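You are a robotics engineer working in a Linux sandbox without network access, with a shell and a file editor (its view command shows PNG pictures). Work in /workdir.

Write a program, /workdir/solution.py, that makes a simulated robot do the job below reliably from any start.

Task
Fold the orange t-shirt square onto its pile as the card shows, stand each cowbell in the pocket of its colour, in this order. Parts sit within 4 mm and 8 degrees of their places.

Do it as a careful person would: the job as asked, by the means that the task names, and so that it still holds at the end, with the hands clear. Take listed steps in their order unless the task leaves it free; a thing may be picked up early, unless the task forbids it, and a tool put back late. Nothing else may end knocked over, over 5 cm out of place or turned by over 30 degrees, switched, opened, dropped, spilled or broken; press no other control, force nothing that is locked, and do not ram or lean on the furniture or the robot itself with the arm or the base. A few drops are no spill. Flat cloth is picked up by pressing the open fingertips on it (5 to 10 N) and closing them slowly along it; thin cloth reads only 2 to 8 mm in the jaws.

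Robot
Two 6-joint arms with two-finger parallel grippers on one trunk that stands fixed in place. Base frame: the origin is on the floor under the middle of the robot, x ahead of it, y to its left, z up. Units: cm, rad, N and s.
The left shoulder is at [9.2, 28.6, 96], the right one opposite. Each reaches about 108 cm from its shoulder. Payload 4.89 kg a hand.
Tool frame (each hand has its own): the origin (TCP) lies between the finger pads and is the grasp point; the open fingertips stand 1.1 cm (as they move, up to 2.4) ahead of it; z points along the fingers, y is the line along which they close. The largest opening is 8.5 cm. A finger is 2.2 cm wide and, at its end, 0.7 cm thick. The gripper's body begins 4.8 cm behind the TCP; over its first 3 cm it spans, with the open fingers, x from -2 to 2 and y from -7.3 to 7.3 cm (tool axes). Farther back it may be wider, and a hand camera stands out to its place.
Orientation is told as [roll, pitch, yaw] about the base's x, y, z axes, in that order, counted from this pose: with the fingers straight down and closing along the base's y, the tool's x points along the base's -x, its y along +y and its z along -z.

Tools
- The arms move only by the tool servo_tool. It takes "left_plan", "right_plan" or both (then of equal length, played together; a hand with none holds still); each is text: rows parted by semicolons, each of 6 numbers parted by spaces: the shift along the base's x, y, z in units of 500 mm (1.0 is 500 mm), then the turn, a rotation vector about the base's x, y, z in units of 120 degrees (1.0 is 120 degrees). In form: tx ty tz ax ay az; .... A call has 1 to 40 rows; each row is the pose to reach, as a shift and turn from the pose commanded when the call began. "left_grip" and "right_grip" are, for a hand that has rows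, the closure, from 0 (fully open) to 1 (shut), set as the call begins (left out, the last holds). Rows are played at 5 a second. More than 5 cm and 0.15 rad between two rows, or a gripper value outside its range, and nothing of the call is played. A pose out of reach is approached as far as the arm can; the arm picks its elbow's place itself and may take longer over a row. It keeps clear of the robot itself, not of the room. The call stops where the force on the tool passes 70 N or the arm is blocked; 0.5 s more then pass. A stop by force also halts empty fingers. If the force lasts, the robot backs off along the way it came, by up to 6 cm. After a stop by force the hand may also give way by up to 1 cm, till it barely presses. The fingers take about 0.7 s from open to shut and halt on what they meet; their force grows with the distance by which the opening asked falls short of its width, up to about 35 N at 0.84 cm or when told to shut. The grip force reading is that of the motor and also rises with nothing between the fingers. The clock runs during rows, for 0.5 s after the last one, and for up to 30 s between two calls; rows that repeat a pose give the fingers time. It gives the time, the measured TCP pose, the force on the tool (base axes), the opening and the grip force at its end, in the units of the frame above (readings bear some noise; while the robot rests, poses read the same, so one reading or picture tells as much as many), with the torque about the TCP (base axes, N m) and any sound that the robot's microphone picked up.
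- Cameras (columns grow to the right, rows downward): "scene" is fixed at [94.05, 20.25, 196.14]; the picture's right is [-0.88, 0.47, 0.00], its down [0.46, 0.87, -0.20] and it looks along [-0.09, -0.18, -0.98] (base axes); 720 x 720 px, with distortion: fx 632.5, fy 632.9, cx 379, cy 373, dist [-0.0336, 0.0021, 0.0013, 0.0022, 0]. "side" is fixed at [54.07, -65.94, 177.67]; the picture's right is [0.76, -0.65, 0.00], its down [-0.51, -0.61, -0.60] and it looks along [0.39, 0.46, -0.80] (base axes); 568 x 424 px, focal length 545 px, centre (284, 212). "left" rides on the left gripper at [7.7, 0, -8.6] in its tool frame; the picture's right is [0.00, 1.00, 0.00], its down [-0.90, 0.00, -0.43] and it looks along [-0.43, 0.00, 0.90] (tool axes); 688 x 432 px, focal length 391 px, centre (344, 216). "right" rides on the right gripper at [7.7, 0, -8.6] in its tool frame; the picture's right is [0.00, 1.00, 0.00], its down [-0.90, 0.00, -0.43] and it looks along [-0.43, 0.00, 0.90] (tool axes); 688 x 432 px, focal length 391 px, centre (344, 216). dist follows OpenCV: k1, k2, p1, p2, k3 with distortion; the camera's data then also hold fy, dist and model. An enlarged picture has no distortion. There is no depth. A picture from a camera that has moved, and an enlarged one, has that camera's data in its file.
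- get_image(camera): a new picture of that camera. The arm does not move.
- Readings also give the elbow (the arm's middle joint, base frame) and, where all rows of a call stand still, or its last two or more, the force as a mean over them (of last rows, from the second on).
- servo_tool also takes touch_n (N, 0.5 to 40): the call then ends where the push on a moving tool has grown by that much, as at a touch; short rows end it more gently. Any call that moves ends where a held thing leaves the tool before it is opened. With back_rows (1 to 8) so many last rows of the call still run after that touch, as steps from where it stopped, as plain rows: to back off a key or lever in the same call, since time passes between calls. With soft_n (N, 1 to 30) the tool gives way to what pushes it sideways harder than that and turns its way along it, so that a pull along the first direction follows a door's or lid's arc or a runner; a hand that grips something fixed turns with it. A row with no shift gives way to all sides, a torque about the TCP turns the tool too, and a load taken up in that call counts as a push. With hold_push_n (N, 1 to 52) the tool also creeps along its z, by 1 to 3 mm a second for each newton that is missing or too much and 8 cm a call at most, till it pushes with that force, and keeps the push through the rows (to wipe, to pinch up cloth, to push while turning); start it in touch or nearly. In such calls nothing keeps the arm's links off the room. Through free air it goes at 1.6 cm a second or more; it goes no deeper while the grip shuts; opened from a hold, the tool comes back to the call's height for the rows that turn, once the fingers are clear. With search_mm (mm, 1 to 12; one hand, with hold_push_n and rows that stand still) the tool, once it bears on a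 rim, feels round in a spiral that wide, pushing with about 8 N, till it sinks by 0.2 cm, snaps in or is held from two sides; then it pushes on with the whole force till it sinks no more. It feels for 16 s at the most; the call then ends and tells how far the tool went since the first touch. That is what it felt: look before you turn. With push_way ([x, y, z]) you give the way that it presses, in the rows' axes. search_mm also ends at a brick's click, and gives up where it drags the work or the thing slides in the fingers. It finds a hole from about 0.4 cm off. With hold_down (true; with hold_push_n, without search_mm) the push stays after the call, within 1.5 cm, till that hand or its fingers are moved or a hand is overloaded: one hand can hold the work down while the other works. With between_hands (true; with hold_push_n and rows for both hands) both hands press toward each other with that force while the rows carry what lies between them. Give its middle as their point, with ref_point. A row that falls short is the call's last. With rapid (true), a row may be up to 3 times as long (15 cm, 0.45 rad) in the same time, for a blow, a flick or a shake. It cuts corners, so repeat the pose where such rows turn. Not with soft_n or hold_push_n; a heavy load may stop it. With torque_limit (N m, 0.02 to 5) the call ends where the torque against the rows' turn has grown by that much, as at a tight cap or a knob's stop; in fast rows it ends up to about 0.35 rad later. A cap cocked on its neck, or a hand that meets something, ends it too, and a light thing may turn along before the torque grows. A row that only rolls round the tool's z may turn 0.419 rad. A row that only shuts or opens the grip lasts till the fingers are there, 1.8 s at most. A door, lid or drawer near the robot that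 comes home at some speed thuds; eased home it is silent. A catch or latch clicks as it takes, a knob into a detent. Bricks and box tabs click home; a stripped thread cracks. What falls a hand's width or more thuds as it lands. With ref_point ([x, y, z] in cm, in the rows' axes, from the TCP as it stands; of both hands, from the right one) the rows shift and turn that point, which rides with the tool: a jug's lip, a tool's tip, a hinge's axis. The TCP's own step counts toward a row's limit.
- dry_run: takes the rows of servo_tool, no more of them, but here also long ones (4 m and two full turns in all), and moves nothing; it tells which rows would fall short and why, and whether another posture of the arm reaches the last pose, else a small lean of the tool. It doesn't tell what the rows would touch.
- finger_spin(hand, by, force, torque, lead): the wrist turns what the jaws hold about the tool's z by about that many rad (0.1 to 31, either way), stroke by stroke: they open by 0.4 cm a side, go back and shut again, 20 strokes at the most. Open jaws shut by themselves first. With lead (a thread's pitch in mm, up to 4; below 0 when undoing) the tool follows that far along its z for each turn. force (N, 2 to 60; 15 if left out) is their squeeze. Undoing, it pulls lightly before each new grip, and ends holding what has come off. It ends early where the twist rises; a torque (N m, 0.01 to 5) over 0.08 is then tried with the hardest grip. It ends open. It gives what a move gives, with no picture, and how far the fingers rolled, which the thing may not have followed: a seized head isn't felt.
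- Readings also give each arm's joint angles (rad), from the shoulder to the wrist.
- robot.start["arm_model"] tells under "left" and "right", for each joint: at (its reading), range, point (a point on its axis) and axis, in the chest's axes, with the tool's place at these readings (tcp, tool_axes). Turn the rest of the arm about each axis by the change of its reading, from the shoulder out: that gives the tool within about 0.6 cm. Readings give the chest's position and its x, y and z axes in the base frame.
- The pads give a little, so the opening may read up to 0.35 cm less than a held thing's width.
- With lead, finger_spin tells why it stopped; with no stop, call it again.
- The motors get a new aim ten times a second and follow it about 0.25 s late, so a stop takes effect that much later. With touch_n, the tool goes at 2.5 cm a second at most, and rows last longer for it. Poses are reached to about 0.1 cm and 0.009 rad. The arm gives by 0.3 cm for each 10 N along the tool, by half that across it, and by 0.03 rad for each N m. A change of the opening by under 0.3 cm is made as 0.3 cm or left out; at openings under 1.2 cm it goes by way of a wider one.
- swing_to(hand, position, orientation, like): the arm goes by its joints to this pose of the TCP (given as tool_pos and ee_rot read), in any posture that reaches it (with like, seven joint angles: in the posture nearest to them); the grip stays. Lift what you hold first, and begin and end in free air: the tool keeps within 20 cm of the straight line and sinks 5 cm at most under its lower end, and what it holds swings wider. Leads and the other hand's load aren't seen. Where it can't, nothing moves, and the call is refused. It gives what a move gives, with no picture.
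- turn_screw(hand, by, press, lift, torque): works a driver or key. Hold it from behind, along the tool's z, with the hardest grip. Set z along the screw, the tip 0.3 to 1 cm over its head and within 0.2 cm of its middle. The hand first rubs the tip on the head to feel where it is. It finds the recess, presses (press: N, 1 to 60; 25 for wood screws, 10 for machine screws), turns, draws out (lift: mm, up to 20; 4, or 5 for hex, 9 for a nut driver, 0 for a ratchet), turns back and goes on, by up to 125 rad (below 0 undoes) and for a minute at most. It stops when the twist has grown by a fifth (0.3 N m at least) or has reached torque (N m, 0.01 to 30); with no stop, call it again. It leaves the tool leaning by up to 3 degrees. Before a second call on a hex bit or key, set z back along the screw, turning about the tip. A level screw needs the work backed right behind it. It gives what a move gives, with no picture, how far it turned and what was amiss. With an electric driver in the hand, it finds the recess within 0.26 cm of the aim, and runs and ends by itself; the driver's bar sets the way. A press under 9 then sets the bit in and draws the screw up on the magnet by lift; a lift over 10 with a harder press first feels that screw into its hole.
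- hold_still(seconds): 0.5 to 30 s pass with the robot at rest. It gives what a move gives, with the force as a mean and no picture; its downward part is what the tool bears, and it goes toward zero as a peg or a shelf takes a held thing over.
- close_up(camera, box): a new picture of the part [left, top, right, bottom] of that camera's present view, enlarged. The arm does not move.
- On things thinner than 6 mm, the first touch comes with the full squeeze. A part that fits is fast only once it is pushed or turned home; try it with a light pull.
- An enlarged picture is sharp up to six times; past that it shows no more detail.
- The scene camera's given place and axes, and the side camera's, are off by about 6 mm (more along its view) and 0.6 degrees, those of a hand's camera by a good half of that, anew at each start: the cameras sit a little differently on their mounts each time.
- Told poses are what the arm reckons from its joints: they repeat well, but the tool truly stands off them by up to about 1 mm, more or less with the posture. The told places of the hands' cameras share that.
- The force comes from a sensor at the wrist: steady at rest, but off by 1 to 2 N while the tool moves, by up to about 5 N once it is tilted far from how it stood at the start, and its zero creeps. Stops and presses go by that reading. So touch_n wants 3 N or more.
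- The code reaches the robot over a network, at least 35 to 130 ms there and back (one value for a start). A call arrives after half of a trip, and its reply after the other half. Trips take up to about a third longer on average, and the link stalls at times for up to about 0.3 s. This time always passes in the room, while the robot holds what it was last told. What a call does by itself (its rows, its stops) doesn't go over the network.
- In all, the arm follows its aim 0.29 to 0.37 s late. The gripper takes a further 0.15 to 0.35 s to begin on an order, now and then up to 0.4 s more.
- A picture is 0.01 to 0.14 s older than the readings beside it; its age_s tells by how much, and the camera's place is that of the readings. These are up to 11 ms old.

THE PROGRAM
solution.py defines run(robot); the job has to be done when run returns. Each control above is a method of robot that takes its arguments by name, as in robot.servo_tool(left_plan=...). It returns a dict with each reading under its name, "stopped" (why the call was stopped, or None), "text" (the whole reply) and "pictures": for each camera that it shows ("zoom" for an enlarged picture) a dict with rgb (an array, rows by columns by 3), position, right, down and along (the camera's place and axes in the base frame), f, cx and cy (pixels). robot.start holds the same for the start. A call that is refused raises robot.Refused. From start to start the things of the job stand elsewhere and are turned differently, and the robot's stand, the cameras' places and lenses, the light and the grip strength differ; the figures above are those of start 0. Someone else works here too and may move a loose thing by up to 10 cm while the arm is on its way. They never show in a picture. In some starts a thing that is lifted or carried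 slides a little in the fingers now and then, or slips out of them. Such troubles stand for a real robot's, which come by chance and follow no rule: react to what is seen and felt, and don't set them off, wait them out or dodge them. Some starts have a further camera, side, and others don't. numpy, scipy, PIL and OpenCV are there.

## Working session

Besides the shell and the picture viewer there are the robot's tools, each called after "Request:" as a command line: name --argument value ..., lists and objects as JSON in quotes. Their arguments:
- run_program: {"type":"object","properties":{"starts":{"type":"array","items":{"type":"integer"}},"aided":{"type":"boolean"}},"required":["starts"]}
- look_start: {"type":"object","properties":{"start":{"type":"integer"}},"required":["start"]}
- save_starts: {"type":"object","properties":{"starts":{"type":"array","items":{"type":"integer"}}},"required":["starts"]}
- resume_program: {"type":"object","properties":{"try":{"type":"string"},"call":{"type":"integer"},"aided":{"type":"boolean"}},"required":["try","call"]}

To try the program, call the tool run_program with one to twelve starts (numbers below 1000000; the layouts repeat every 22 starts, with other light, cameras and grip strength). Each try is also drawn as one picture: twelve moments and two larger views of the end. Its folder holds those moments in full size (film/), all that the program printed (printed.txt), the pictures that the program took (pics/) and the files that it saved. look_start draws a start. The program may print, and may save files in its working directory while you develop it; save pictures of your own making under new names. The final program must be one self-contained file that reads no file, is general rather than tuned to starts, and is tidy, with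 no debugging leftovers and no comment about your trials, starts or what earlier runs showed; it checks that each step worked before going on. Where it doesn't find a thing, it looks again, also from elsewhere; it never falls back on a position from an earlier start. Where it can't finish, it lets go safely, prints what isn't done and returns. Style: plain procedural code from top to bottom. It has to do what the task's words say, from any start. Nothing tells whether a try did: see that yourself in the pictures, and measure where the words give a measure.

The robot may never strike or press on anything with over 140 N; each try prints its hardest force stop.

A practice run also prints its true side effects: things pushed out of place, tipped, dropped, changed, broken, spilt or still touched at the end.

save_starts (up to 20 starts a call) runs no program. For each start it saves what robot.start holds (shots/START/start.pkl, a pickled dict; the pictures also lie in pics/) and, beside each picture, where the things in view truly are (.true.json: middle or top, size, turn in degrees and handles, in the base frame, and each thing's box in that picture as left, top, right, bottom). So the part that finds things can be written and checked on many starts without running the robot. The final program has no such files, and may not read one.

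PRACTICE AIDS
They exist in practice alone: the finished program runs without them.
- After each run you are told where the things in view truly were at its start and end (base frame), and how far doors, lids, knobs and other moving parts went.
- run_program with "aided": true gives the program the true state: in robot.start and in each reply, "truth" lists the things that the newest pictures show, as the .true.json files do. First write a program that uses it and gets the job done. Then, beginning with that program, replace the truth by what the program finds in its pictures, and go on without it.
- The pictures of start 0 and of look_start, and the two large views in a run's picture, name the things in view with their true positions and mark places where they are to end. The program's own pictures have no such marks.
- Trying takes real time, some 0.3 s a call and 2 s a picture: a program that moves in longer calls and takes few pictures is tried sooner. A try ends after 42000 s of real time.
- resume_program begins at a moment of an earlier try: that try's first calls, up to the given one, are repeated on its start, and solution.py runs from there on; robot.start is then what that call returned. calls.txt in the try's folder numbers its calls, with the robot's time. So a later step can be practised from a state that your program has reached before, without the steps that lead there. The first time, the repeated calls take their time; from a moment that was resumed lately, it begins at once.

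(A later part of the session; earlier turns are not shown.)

View /workdir/tmp/a.jpg

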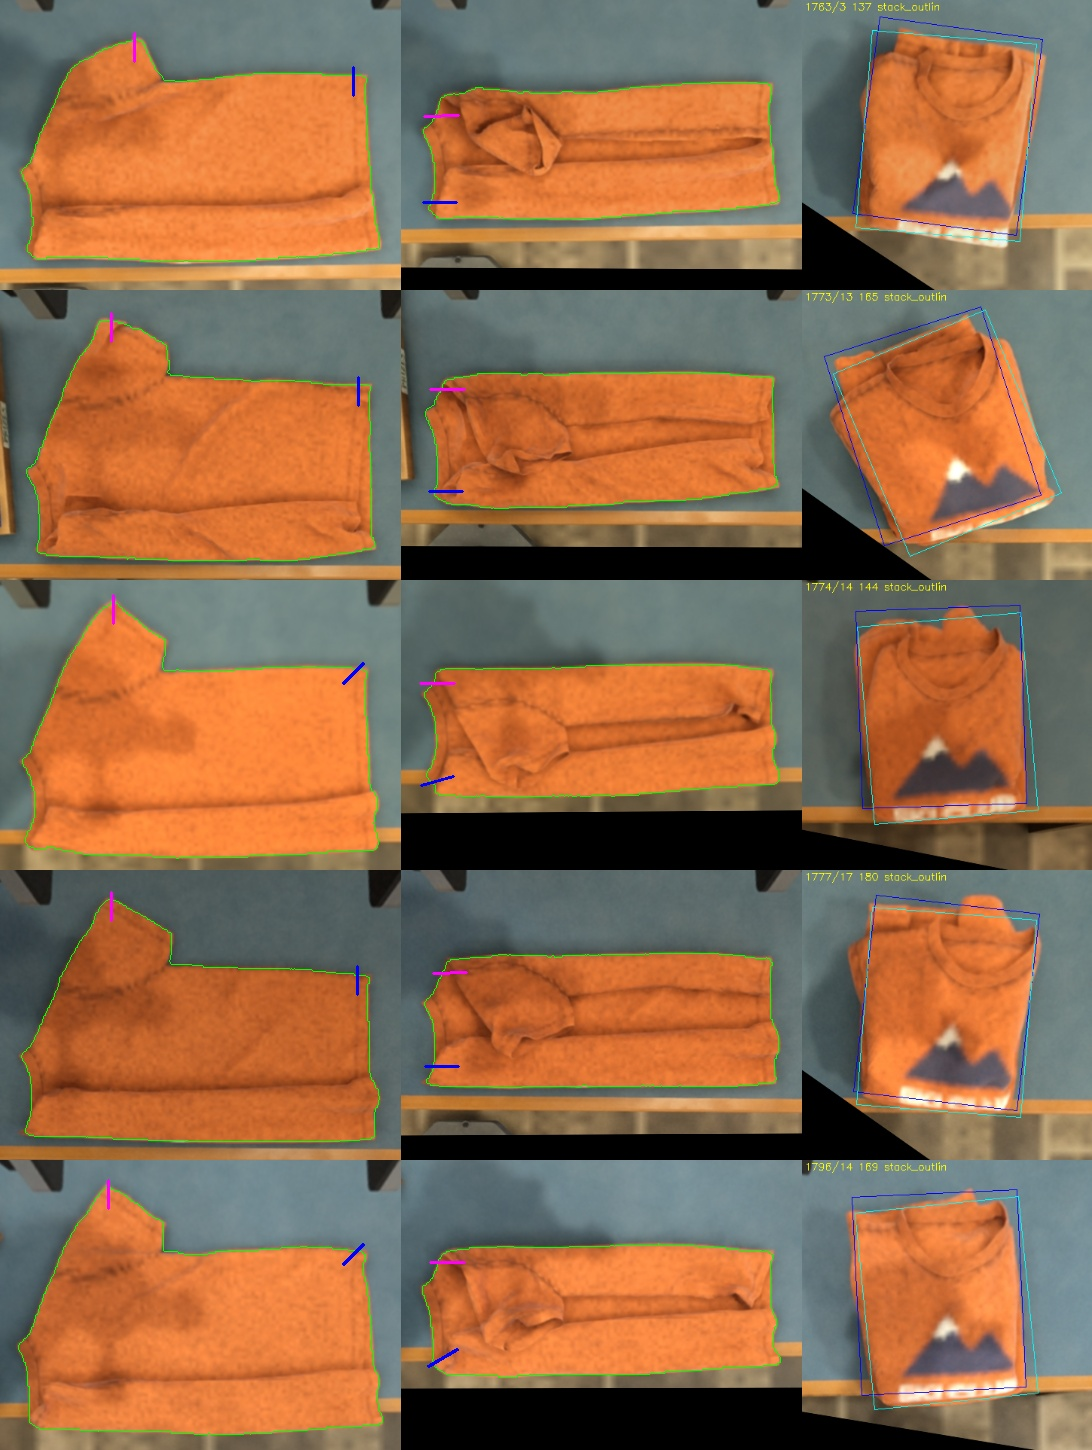

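```bash
cd /workdir && wc -l src/* && cat src/e_shirt.py
```

```text
   339 src/a_base.py
   220 src/b_see.py
   336 src/c_find.py
   446 src/d_things.py
   510 src/e_shirt.py
    85 src/f_run.py
    24 src/x_bells.py
    24 src/x_full.py
    59 src/x_log.py
    26 src/x_pile.py
    41 src/x_survey.py
    68 src/z_dev.py
  2178 total


# ---------------------------------------------------------------- pinching cloth

def level_grips(hand, tips, turn):
    """Ways to get the fingertips to a place, the cheapest first: leaned so that both stay about level, swung round if need be."""
    level, outward = bearing(np.cross(turn[:, 1], UP)), bearing(tips - state["shoulder"][hand])
    ways = []
    for swing, lean, tilt in itertools.product(range(-75, 76, 15), range(-72, 73, 6), (0, 6)):
        option = leaning(tilt, outward) @ about_z(swing) @ leaning(lean, level) @ turn
        if lean_of(option) < 50 and reaches(hand, tips_at(tips, tips[2], option), 1.3):
            ways.append((abs(swing) + abs(lean) / 2 + 3 * tilt + max(0, lean_of(option) - max(25, lean_of(turn))), option))
    return sorted(ways, key=lambda way: way[0])[:40]


def pinch_poses(grasps, widths):
    """The poses nearest to the wished-for grasps that the arms reach without meeting each other, or None."""
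    choices = itertools.product(*(level_grips(hand, *grasp) for hand, grasp in grasps.items()))
    for choice in sorted(choices, key=lambda ways: sum(way[0] for way in ways)):
        poses = {hand: tips_at(tips, tips[2] + 0.011 * lean_of(turn), turn, widths[hand])
                 for (hand, (tips, _)), (_, turn) in zip(grasps.items(), choice)}
        if least_gap([poses, {hand: raised(pose, 11) for hand, pose in poses.items()}]) > 3.1:
            return poses
    return None


def pinch(grasps, widths):
    """Presses open fingertips on the cloth and shuts them. A grasp is the point on the cloth and the hand's turn."""
    widths = dict(zip(grasps, widths))
    poses = pinch_poses(grasps, widths)
    if poses is None:
        raise Trouble("the shirt lies out of reach")
    travel({hand: shifted(pose, UP * 6) for hand, pose in poses.items()}, widths, hold=2)
    free = {hand: push_up(hand) for hand in poses}
    move_through([{hand: shifted(pose, UP * 1.5) for hand, pose in poses.items()}, poses], step=3, hold=2)
    for last in (False, False, False, True):
        lack = {hand: 7.0 - (push_up(hand) - free[hand]) for hand in poses}
        poses = {hand: shifted(pose, -UP * 0.03 * lack[hand]) for hand, pose in poses.items()}
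        if last or max(lack.values()) < 5.5:
            break
        move_through([poses], hold=2)
    play({hand: [backed(pose, (tips_ahead(0) - tips_ahead(widths[hand])) * share) for share in (0.25, 0.5, 0.75, 1)]
          for hand, pose in poses.items()}, dict.fromkeys(poses, 0.0))
    if max(opening(hand) for hand in poses) > 0.9:
        set_fingers(dict.fromkeys(poses, 0.0))
    if holds_cloth(poses):
        state["way back"] = [{hand: shifted(state["aim"][hand], UP) for hand in poses}]
        return True
    let_go(poses)
    return False


def holds_cloth(hands):
    return min(opening(hand) for hand in hands) >= 0.1


def let_go(hands, width=3.0):
    """Opens the fingers a little and draws them off the cloth."""
    play({hand: [shifted(state["aim"][hand], UP * 0.06 * row) for row in (1, 2, 3)] for hand in hands}, dict.fromkeys(hands, width))
    move_through([{hand: shifted(backed(state["aim"][hand], 4), UP * rise) for hand in hands} for rise in (2, 8)])


def draw_cloth(stations, step, hold=1):
    """Carries the held cloth through stations. If it is lost on the way, the hands take the rest back and let go."""
    hands = list(stations[0])
    if move_through(stations, step=step, hold=hold) and holds_cloth(hands):
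        state["way back"] = stations[::-1] + state["way back"]
        return True
    passed = np.argmin([sum(np.linalg.norm(station[hand][0] - state["aim"][hand][0]) for hand in hands) for station in stations])
    move_through(stations[:passed][::-1] + state["way back"], step=step)
    let_go(hands)
    return False


def fold_over(ends, flips, step=3.0, flatness=0.5):
    """Carries the held cloth in an arch to these points and lets go. The hands tip over with it, as far as they have room."""
    def arch(hand, flip):
        start, turn = tips_of(state["aim"][hand]), state["aim"][hand][1]
        way = ends[hand] - start
        while flip > 0 and lean_of(leaning(flip, bearing(-way)) @ turn) > 48:
            flip -= 3
        return [tips_at(start + way * share, start[2] + way[2] * share + 0.3 * (1 - share)
                        + 0.35 * np.linalg.norm(way) * abs(np.sin(np.pi * share)) ** flatness, leaning(flip * share, bearing(-way)) @ turn)
                for share in (0.04, 0.12, 0.25, 0.5, 0.75, 0.88, 0.96, 1.0)]

    options = [[dict(zip(ends, pair)) for pair in zip(*map(arch, ends, np.multiply(flips, shares)))]
               for shares in ((1, 1), (1, 0.5), (0.5, 1), (1, 0), (0, 1), (0, 0))]
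    if not draw_cloth(max(options, key=lambda stations: min(4.0, least_gap(stations[3:]))), step):
        return False
    let_go(ends)
    return True


def press_and_slide(place, shift, height, force):
    """Presses one hand's open fingertips on cloth of about this height and slides it along the table."""
    for lean, hand in itertools.product(range(0, 52, 3), HANDS[::-1]):
        outward = bearing(place + shift / 2 - state["shoulder"][hand][:2])
        start, turn = place - 2 * heading(outward), grip_turn(outward, lean)
        if all(reaches(hand, tips_at(end, height, turn, OPEN)) for end in (start, start + shift)):
            break
    else:
        raise Trouble("the cloth lies out of reach")
    travel({hand: tips_at(start, height + 3, turn, OPEN)}, {hand: OPEN})
    if not move(hand, [tips_at(start, 0, turn, OPEN)], step=0.5, touch_n=6):
        here = state["aim"][hand]
        slid = shifted(here, np.append(shift + 0.4 * unit(shift), 0))
        move(hand, [here] * 6 + [slid], step=1.8, hold=1, hold_push_n=force, push_way=[0, 0, -1])
    move(hand, [shifted(state["aim"][hand], UP * 8)], step=2)


# ---------------------------------------------------------------- the folding frame
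# The shirt is folded in a frame of its own, given as origin and axes: x runs in from the table's edge, and y along
# that edge from the shirt's middle toward its hem. The frame is a mirrored one where the hem lies to the right.

def hands_in(frame):
    """The hand on the hem's side and the hand on the collar's side."""
    return HANDS if np.linalg.det(frame[1]) > 0 else HANDS[::-1]


def table_point(frame, x, y, height=0.0):
    return frame[0] + frame[1] @ (x, y, height)


def placed(frame, pair):
    """A pair of poses in a folding frame, that on the hem's side first, as the hands' poses in the table's frame."""
    return {hand: (table_point(frame, *position), frame[1] @ turn * (1, np.linalg.det(frame[1]), 1))
            for hand, (position, turn) in zip(hands_in(frame), pair)}


def turned(yaw, forward=0.0, left=0.0):
    """Fingers closing across the bearing yaw, leaned to the left and then away from the table's edge."""
    return leaning(forward, 0) @ leaning(left, 90) @ grip_turn(yaw)


def look_at_shirt(frame, middle, half, height, distance=50):
    """The shirt's outline in a frame; it is sought from higher up and by the other hand if need be."""
    middle = table_point(frame, *middle)[:2]
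    hand = nearer_hand(middle)
    for hand, more in ((hand, 0), (hand, 8), (HANDS[hand == "left"], 4)):
        outline = shirt_outline(look(middle, distance + more, 12, bearing(frame[1][:, 0]), hand), middle, half + 2 * more, height)
        if outline is not None:
            return (outline - frame[0][:2]) @ frame[1][:2, :2]
    raise Trouble("the shirt cannot be found")


def check_size(outline, least, most, stage):
    size = np.ptp(outline, axis=0)
    if np.any(size < least) or np.any(size > most):
        raise Trouble("the shirt has not come to lie " + stage)


def edge_line(outline, axis, sign, low, high):
    """The straight line along one side of an outline, as its coordinate on an axis by the other coordinate."""
    marks = np.arange(low, high, 0.5)
    near = np.abs(outline[:, 1 - axis] - marks[:, None]) < 0.3
    kept = near.any(1)
    if kept.sum() < 6:
        raise Trouble("the shirt doesn't lie as it should")
    values = sign * np.where(near, sign * outline[:, axis], -np.inf).max(1)
    for _ in range(3):
        line = np.poly1d(np.polyfit(marks[kept], values[kept], 1))
        misses = np.abs(values - line(marks))
        kept = misses < max(0.3, np.percentile(misses[kept], 85))
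    return line


def extreme(outline, toward):
    """The middle of the part of an outline that lies farthest toward a bearing."""
    ahead = outline @ heading(toward)
    return outline[ahead > ahead.max() - 0.4].mean(0)


# ---------------------------------------------------------------- folding

TUNE = {"depth": 3.3, "over": 3.5, "tip": 40, "slack": 1.3, "first tip": 10, "collar": -0.7, "flap": 0.8, "narrow": (2.2, 1.9), "square": 1.5}


def see_heap():
    """The outline of the loose shirt, seen from right above it."""
    for _ in range(3):
        middle = state["heap"].mean(0)
        heap = shirt_outline(look(middle, 38, 8, hand="right"), middle, 25, 0.8)
        if heap is None:
            survey_cloth()
            continue
        state["heap"] = heap
        if np.linalg.norm(heap.mean(0) - middle) < 6:
            return heap
    raise Trouble("the shirt cannot be found")


def spread_shirt(frame, handy):
    """Lifts the heap by a sleeve and the other shoulder, and draws it over the table's edge so that it lies open.

    A heap that lies beyond an arm's reach is first slid to the handy place.
    """
    def both(x, height, half, forward, inward=10):
        return placed(frame, [tips_at((x, side * half), height, turned(-90 * side, forward, -inward * side)) for side in (1, -1)])

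    axis = None
    for _ in range(5):
        heap = see_heap()
        axis = heap_axis(heap) if axis is None else axis
        sleeve, shoulder = heap_ends(heap, axis)
        across = bearing(shoulder - sleeve)
        grasps = {"left": ((*sleeve, 0.1) + about_z(across) @ (2.2, -2.1, 0), grip_turn(across - 3.5, 15)),
                  "right": ((*shoulder, 0.15) + about_z(across) @ (-1.3, 1.0, 0), grip_turn(across + 138.5, 15))}
        if pinch_poses(grasps, dict.fromkeys(HANDS, 5.0)) is None:
            shift = handy - heap.mean(0)
            press_and_slide(heap.mean(0), shift, 5.0, 8)
            state["heap"] = heap + shift
        elif pinch(grasps, (5.0, 5.0)) and draw_cloth([
                {hand: shifted(state["aim"][hand], UP * 18) for hand in HANDS}, both(8, 34, 22, 0, 20), both(-6, 32, 22, 0), both(-5, 24, 22, 0),
                both(12, 16, 22, 0), both(29, 11, 22, 20), both(29, 8, 21, 25), both(22, 1, 20, 25)], 4.2, 0):
            let_go(HANDS, 3.5)
            del state["heap"]
            return
    raise Trouble("the shirt cannot be picked up")


def lay_face_down(frame, front):
    """Lifts the shirt by one side, lays it face down along the table's edge and folds that side in, at x = front."""
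    def held(pair):
        """A hand whose wrist would roll too far on the way holds the cloth the other way round."""
        return {hand: (position, turn @ about_z(180 * (abs(wrap(bearing(-frame[1][:, 1]) - bearing(frame[0] - state["shoulder"][hand]))) > 135)))
                for hand, (position, turn) in placed(frame, pair).items()}

    def both(beyond, height, forward):
        """Both hands at this height; at beyond = 0 the crease lies in its place."""
        return held([tips_at((front + beyond - flap, 1 + half * side), height, turned(-90, forward)) for flap, side in zip(flaps, (1, -1))])

    for attempt in range(3):
        outline = look_at_shirt(frame, (18, 0), 30, 0.4)
        check_size(outline, (22, 38), (46, 54), "spread out")
        out = (outline[:, 1].max() + outline[:, 1].min()) / 2 + 0.6 * np.linalg.det(frame[1]) + 13.2
        hem = extreme(outline[outline[:, 0] < outline[:, 0].min() + 9], 135) + (1.4 + 0.3 * attempt, -0.7 - 0.3 * attempt)
        shoulder = np.array([edge_line(outline, 0, 1, out - 3, out + 2)(out) - 1.8 - 0.4 * attempt, out])
        flaps, half = np.array([4.9, 3.5]) + TUNE["flap"], 19.5
        if not pinch(held([((*hem, 0.05), grip_turn(0, 33)), ((*shoulder, -0.05), grip_turn(0, 12))]), (3.5, 4.5)):
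            continue
        stations = [{hand: shifted(state["aim"][hand], UP * 10) for hand in HANDS}]
        for share, height, spread in ((0.25, 23, 15), (0.6, 36, 16.5), (1.0, 44, 17)):
            middle = (hem + shoulder) / 2 * (1 - share) + np.array([18, 1]) * share
            apart, turn = spread * heading(180 - 90 * share), grip_turn(-90 * share)
            stations.append(held([tips_at(middle + apart, height, leaning(25 * (1 - share), 0) @ turn),
                                  tips_at(middle - apart, height, leaning(20 * (1 - share), 45) @ turn)]))
        if not draw_cloth(stations + [both(15.6, 44, 0), both(37.6, 43, 55)], 4.1, 2):
            continue
        half += np.clip((4.0 - tension()) / 8, -1.3, 0.4)
        stations = [both(*station) for station in ((37.6, 43, 55), (38.6, 34.5, 55), (21.6, 17, 45), (4, 4, 45), (0, 1.3, 45))]
        ends = [table_point(frame, front + flaps[0], half - 0.3, 1.3), table_point(frame, front + flaps[1], 1 - half, 1.3)]
        if draw_cloth(stations, 4.1, 0) and fold_over(dict(zip(hands_in(frame), ends)), (85, 85), 2.0):
            return
    raise Trouble("the spread shirt cannot be picked up")


def fold_far_side(frame, front):
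    """Folds the far side and its sleeve in, by the hem's corner and the sleeve's tip.

    The strip is made narrower than the pile, because the cloth springs open a little as it is handled.
    """
    for attempt in range(3):
        outline = look_at_shirt(frame, (front + 13.5, 0), 30, 0.4)
        check_size(outline, (23, 39), (40, 51), "face down with one side folded in")
        collar, hem = outline[:, 1].min(), outline[:, 1].max()
        near = edge_line(outline, 0, -1, collar + 9, hem - 3)
        side = edge_line(outline, 0, 1, hem - 14, hem - 4.5)(hem - 2.5)
        hem = edge_line(outline, 1, 1, side - 13, side - 1.5)
        inset = 0.75 + 0.4 * attempt
        corner, tip = np.array([side - inset, hem(side - 1) - 1.3]), extreme(outline, 0) - (inset, 0)
        grasps = placed(frame, [((*corner, 0.0), grip_turn(-90)), ((*tip, -0.05), grip_turn(90))])
        if not pinch(grasps, (3.5, 3.5)):
            continue
        ends = {}
        for hand, place, width in zip(grasps, (corner, tip), FOLDED[1] - np.array(TUNE["narrow"])):
            closing = frame[1][:, :2].T @ state["aim"][hand][1][:, 1]
            held = place - 1.75 * closing * np.sign(closing[0]) - (0.5 * abs(closing[1]), 0)
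            x = 2 * (near(held[1]) + width) - held[0]
            ends[hand] = table_point(frame, x, held[1] + (place is corner) * (hem(x) - hem(side - 1)) / 2, 1.4)
        if fold_over(ends, (45, 45)):
            return
    raise Trouble("the shirt's far side cannot be picked up")


def fold_in_half(frame):
    """Brings collar and hem together with the collar on top, which turns the print up."""
    def strain(pair):
        """How badly the way to the hem suits the arms when the hands take the collar's corners in this order."""
        stations = [placed(frame, [tips_at((x, y + shift), 0, turn) for (x, y, _), turn in pair]) for shift in (0, 20, 40)]
        return max(extra_lean(hand, station[hand]) for station in stations for hand in HANDS) + 8 * max(0, 4 - least_gap(stations))

    for attempt in range(4):
        outline = look_at_shirt(frame, (13, 0), 28, 0.6, 46)
        check_size(outline, (14, 39), (24, 51), "in a strip")
        collar, hem = outline[:, 1].min(), outline[:, 1].max()
        near, far = edge_line(outline, 0, -1, collar + 9, hem - 3), edge_line(outline, 0, 1, collar + 16, hem - 3)
        middle, width = (near + far) / 2, 4.2 + 0.3 * attempt
        corners = [((x, outline[np.abs(outline[:, 0] - x) < 1.1, 1].min() - 0.7 + width / 2, 0.1), leaning(7, 90) @ grip_turn(0, lean))
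                   for x, lean in ((far(collar + 3) - 1.9, 8), (near(collar + 3) + 2.6 + 0.3 * attempt, 38))]
        pair = min(corners, corners[::-1], key=strain)
        if not pinch(placed(frame, pair), (width, width)):
            continue
        ends = {}
        for hand, ((x, y, _), _) in zip(hands_in(frame), pair):
            end = hem - TUNE["collar"] - (y + width / 2 - collar)
            ends[hand] = table_point(frame, x + middle(end) - middle(y), end, 2.4)
        if fold_over(ends, (42, 42), flatness=0.8):
            return
    raise Trouble("the shirt's collar cannot be picked up")


# ---------------------------------------------------------------- onto the pile

def find_pile():
    for distance in (42, 54):
        middle = state["pile"][0]
        pile = pile_rectangle(look(middle, distance, 8, hand="right"), middle, PILE_HEIGHT)
        if pile is not None:
            state["pile"] = pile
            if np.linalg.norm(pile[0] - middle) < 5:
                return
    if pile is None:
        raise Trouble("the pile cannot be found")


def fetch_pile(goal):
    for _ in range(3):
        if np.linalg.norm(goal - state["pile"][0]) < 1.5:
            return
        press_and_slide(state["pile"][0], goal - state["pile"][0], PILE_HEIGHT, 18)
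        state["pile"] = goal, *state["pile"][1:]
        find_pile()
    if np.linalg.norm(goal - state["pile"][0]) > 4.0:
        raise Trouble("the pile does not slide to where it should")


def push_stroke(goal):
    """A hand and its poses for pushing the pile toward a goal, by the side that suits best, or None if none can be reached.

    The fingertips skim the table, so that they don't ride up on the pile's soft edge.
    """
    middle, yaw, half = state["pile"]
    way = (goal - middle) / (1 + np.linalg.norm(goal - middle) // 33)
    for side in sorted((0, 90, -90), key=lambda side: abs(wrap(bearing(way) - yaw - side)) + 30 * (side == 0))[:2]:
        inward, (depth, breadth) = yaw + side, half[::-1] if side else half
        slant = np.clip(wrap(bearing(way) - inward), -34, 34)
        shift = way @ heading(inward + slant) * heading(inward + slant)
        aside = np.clip(depth * np.tan(np.radians(slant)), 6 - breadth, breadth - 6)
        contact = middle - (depth + 1.2) * heading(inward) - aside * heading(inward + 90)
        places = [contact - 4.3 * heading(inward), contact, contact + shift, contact + shift - 3 * heading(inward)]
        for swing, lean, hand in itertools.product((0, 5), (28, 34, 40, 45), HANDS[::-1]):
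            turn = leaning(swing, bearing(contact - state["shoulder"][hand][:2])) @ grip_turn(inward, lean)
            poses = [tips_at(place, 0.1 + 0.018 * lean + 0.08 * swing, turn, OPEN) for place in places]
            if way @ heading(inward) > 1.0 and all(reaches(hand, pose, 0.8) for pose in poses):
                return hand, poses
    return None


def push_pile_back(goal):
    """Pushes the pile by the side of its lowest shirt, so that the loose one on top rides along undisturbed."""
    for _ in range(6):
        stroke = push_stroke(goal)
        if stroke is None or np.linalg.norm(goal - state["pile"][0]) < 1.4:
            break
        hand, poses = stroke
        travel({hand: shifted(poses[0], UP * 3)}, {hand: OPEN})
        move(hand, poses, step=1.3)
        state["pile"] = state["pile"][0] + (poses[2][0] - poses[1][0])[:2], *state["pile"][1:]
        state["pile"] = rectangle_of(stack_outline(), state["pile"][1])[0], *state["pile"][1:]
    if np.linalg.norm(goal - state["pile"][0]) > 4.5:
        print("Not done: the pile is not back in its place.")


def holding(grips, lying, ahead, height, tip_over):
    """Both hands with the folded shirt. The grips are places and turns in the frame of a shirt that lies so."""
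    middle, yaw = lying[:2]
    return {hand: tips_at(middle + about_z(yaw)[:2, :2] @ (place + (ahead, 0)), height, leaning(tip_over, yaw) @ about_z(yaw) @ turn)
            for hand, (place, turn) in grips.items()}


def way_to_pile(grips, packet, pile):
    """The stations that take the folded shirt up by its fold and round, and those that lay it on the pile, open end first."""
    length = packet[2][0] - np.mean([place[0] for place, _ in grips.values()])
    clear, tip_over = PILE_HEIGHT + length + 2.5, TUNE["tip"]
    lift = [holding(grips, packet, *station) for station in ((0, 3, 5), (2, 10, 0), (4, clear, 0))]
    for share in (0.25, 0.5, 0.75, 1.0):
        lying = packet[0] + (pile[0] - packet[0]) * share, packet[1] + wrap(pile[1] - packet[1]) * share
        lift.append(holding(grips, lying, 4 + (length + TUNE["over"] - 4) * share ** 2, clear, tip_over * share ** 2))
    lay = [holding(grips, pile, ahead, PILE_HEIGHT + height, tip_over) for ahead, height in (
        (length + TUNE["over"], length), (length + TUNE["over"] - 2, length - 3), (0.5 * length + 1, 0.5 * length - 0.5), (2.5, 3.2), (-TUNE["slack"], 1.9))]
    return lift, lay


def choose_grips(places, packet, pile):
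    """The strain on the arms, and the grips at these places on the fold, for the hands' leans that suit the way best."""
    def stations(grips):
        lift, lay = way_to_pile(grips, packet, pile)
        return [holding(grips, packet, -2, 0.3, 8), *lift[2::2], lay[-1], {hand: backed(pose, 4) for hand, pose in lay[-1].items()}]

    def strain(hand, grip):
        poses = [station[hand] for station in stations({hand: grip})]
        rolls = np.array([posture(hand, pose)[1] for pose in poses])
        twisted = np.abs(rolls).max() > 160 or np.abs(np.diff(rolls)).max() > 120
        return 99 * twisted + sum(max(0, 1.5 - posture(hand, pose)[0]) for pose in poses) + lean_of(grip[1]) / 40

    options = []
    for hand, place in places.items():
        grips = [(place, leaning(lean, -90 * SIDE[hand]) @ grip_turn(yaw)) for lean in (-10, 0, 12, 24, 36) for yaw in (90, -90)]
        options.append([(strain(hand, grip), grip) for grip in grips])
    best = (np.inf,)
    for (left_strain, left), (right_strain, right) in sorted(itertools.product(*options), key=lambda pair: pair[0][0] + pair[1][0]):
        if left_strain + right_strain < best[0]:
            grips = {"left": left, "right": right}
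            best = min(best, (left_strain + right_strain + 4 * max(0, 4.2 - least_gap(stations(grips))), grips), key=lambda way: way[0])
    return best


def pile_berth(packet):
    """The place to which the pile is slid, clear of the folded shirt, for both hands to reach it."""
    home, yaw, half = state["pile"]
    room = packet[0] - 2 * heading(packet[1]), packet[1], packet[2] + (3.2, 2.0)
    nearest = np.array([max(packet[0][0] - 17, -1.5 - box(np.zeros(2), yaw, half, 0)[:, 0].min()), home[1]])
    while to_rectangle(slab(nearest + (0, 0.5), yaw, half, 0)[:, :2], *room).min() > 0 and nearest[1] < packet[0][1]:
        nearest += (0, 0.5)
    places = {hand: np.array([3.3 - packet[2][0], (packet[2][1] - 2.2) * side]) for hand, side in SIDE.items()}
    berths = np.linspace(nearest, home, 9)
    strains = np.array([choose_grips(places, packet, (berth, yaw))[0] for berth in berths])
    return berths[strains < strains.min() + 0.4][-1]


def see_packet(middle, yaw):
    """Notes the folded shirt's rectangle, and returns its outline in that: x points to the collar."""
    outline = look_at_shirt((np.zeros(3), np.eye(3)), middle, 20, 1.0, 42)
    middle, yaw, _ = state["packet"] = rectangle_of(outline, yaw)
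    outline = (outline - middle) @ about_z(yaw)[:2, :2]
    check_size(outline, FOLDED - 4, FOLDED + 6, "folded in half")
    return outline


def lift_onto_pile(frame):
    """Pinches the folded shirt at both ends of its fold, lifts it so that it hangs, and lays it on the pile.

    The side that was folded in first opens a little as it hangs, so it is aimed to lie a little inside the pile's edge.
    """
    middle, yaw, _ = state["pile"]
    target = middle + (0.15 - 0.6 * np.linalg.det(frame[1])) * heading(yaw + 90), yaw
    for attempt in range(3):
        outline = see_packet(*state["packet"][:2])
        packet, depth = state["packet"], TUNE["depth"] + 0.5 * attempt
        fold = edge_line(outline, 0, -1, 3 - packet[2][1], packet[2][1] - 3)
        places = {}
        for hand, side in SIDE.items():
            across = edge_line(outline, 1, side, fold(0) + 2, fold(0) + 9)(fold(0) + 3) - 2.2 * side
            places[hand] = np.array([fold(across) + depth, across])
        grips, width = choose_grips(places, packet, target)[1], depth + 0.8
        if pinch({hand: (tips_of(pose), pose[1]) for hand, pose in holding(grips, packet, -width / 2, 0.15, TUNE["first tip"]).items()}, (width, width)):
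            lift, lay = way_to_pile(grips, packet, target)
            if draw_cloth(lift, 2.6, 3) and draw_cloth(lay, 1.6):
                let_go(HANDS)
                del state["packet"]
                return
    raise Trouble("the folded shirt cannot be lifted onto its pile")


def stack_outline():
    """The outline of the pile with the shirt on it."""
    middle = state["pile"][0]
    for distance in (42, 54):
        view = plan_view(look(middle, distance, 8, hand="right"), middle, 30, PILE_HEIGHT + 0.5, 5)
        parts = blobs(opened(cloth_mask(view), 7), 200 * 25)
        if parts:
            return outline_of(view, parts[0])
    raise Trouble("the pile cannot be found")


def overhang():
    """How far the shirt stands out beyond a long side of the pile, the place where it does, and the bearing inward from there."""
    middle, yaw, half = state["pile"]
    outline = stack_outline()
    aside = (outline - middle) @ heading(yaw + 90)
    side = np.copysign(1, aside.max() + aside.min())
    return np.abs(aside).max() - half[1], outline[side * aside > np.abs(aside).max() - 0.4].mean(0), yaw - 90 * side


def square_up():
    """Nudges in, with shut fingers, what stands out at the pile's sides. Returns how far the shirt still stands out."""
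    for last in (False, False, True):
        out, place, inward = overhang()
        if last or out < TUNE["square"]:
            return out
        along = (place - state["pile"][0]) @ heading(inward + 90)
        place = place - (along - np.clip(along, -7.5, 7.5)) * heading(inward + 90)
        ways = [(hand, [tips_at(place + ahead * heading(inward), PILE_HEIGHT - 0.9, grip_turn(inward + turn)) for ahead in (-3.0, out - 1.5, -2.5)])
                for hand in HANDS for turn in (0, 180)]
        hand, poses = min(ways, key=lambda way: extra_lean(way[0], way[1][0]) + awkwardness(way[0], way[1][0]))
        travel({hand: shifted(poses[0], UP * 5)}, {hand: 0.0})
        move(hand, poses, step=0.8)


def put_on_pile(frame):
    """Fetches the pile to where both hands reach it, lays the folded shirt on it and pushes it back."""
    see_packet(table_point(frame, 12, 10)[:2], bearing(frame[1][:, 1]))
    find_pile()
    home = state["pile"][0]
    fetch_pile(pile_berth(state["packet"]))
    lift_onto_pile(frame)
    out = square_up()
    push_pile_back(home)
    if out > 2.5:
        print("Not done well: the shirt stands out over its pile by %.1f cm." % out)
```

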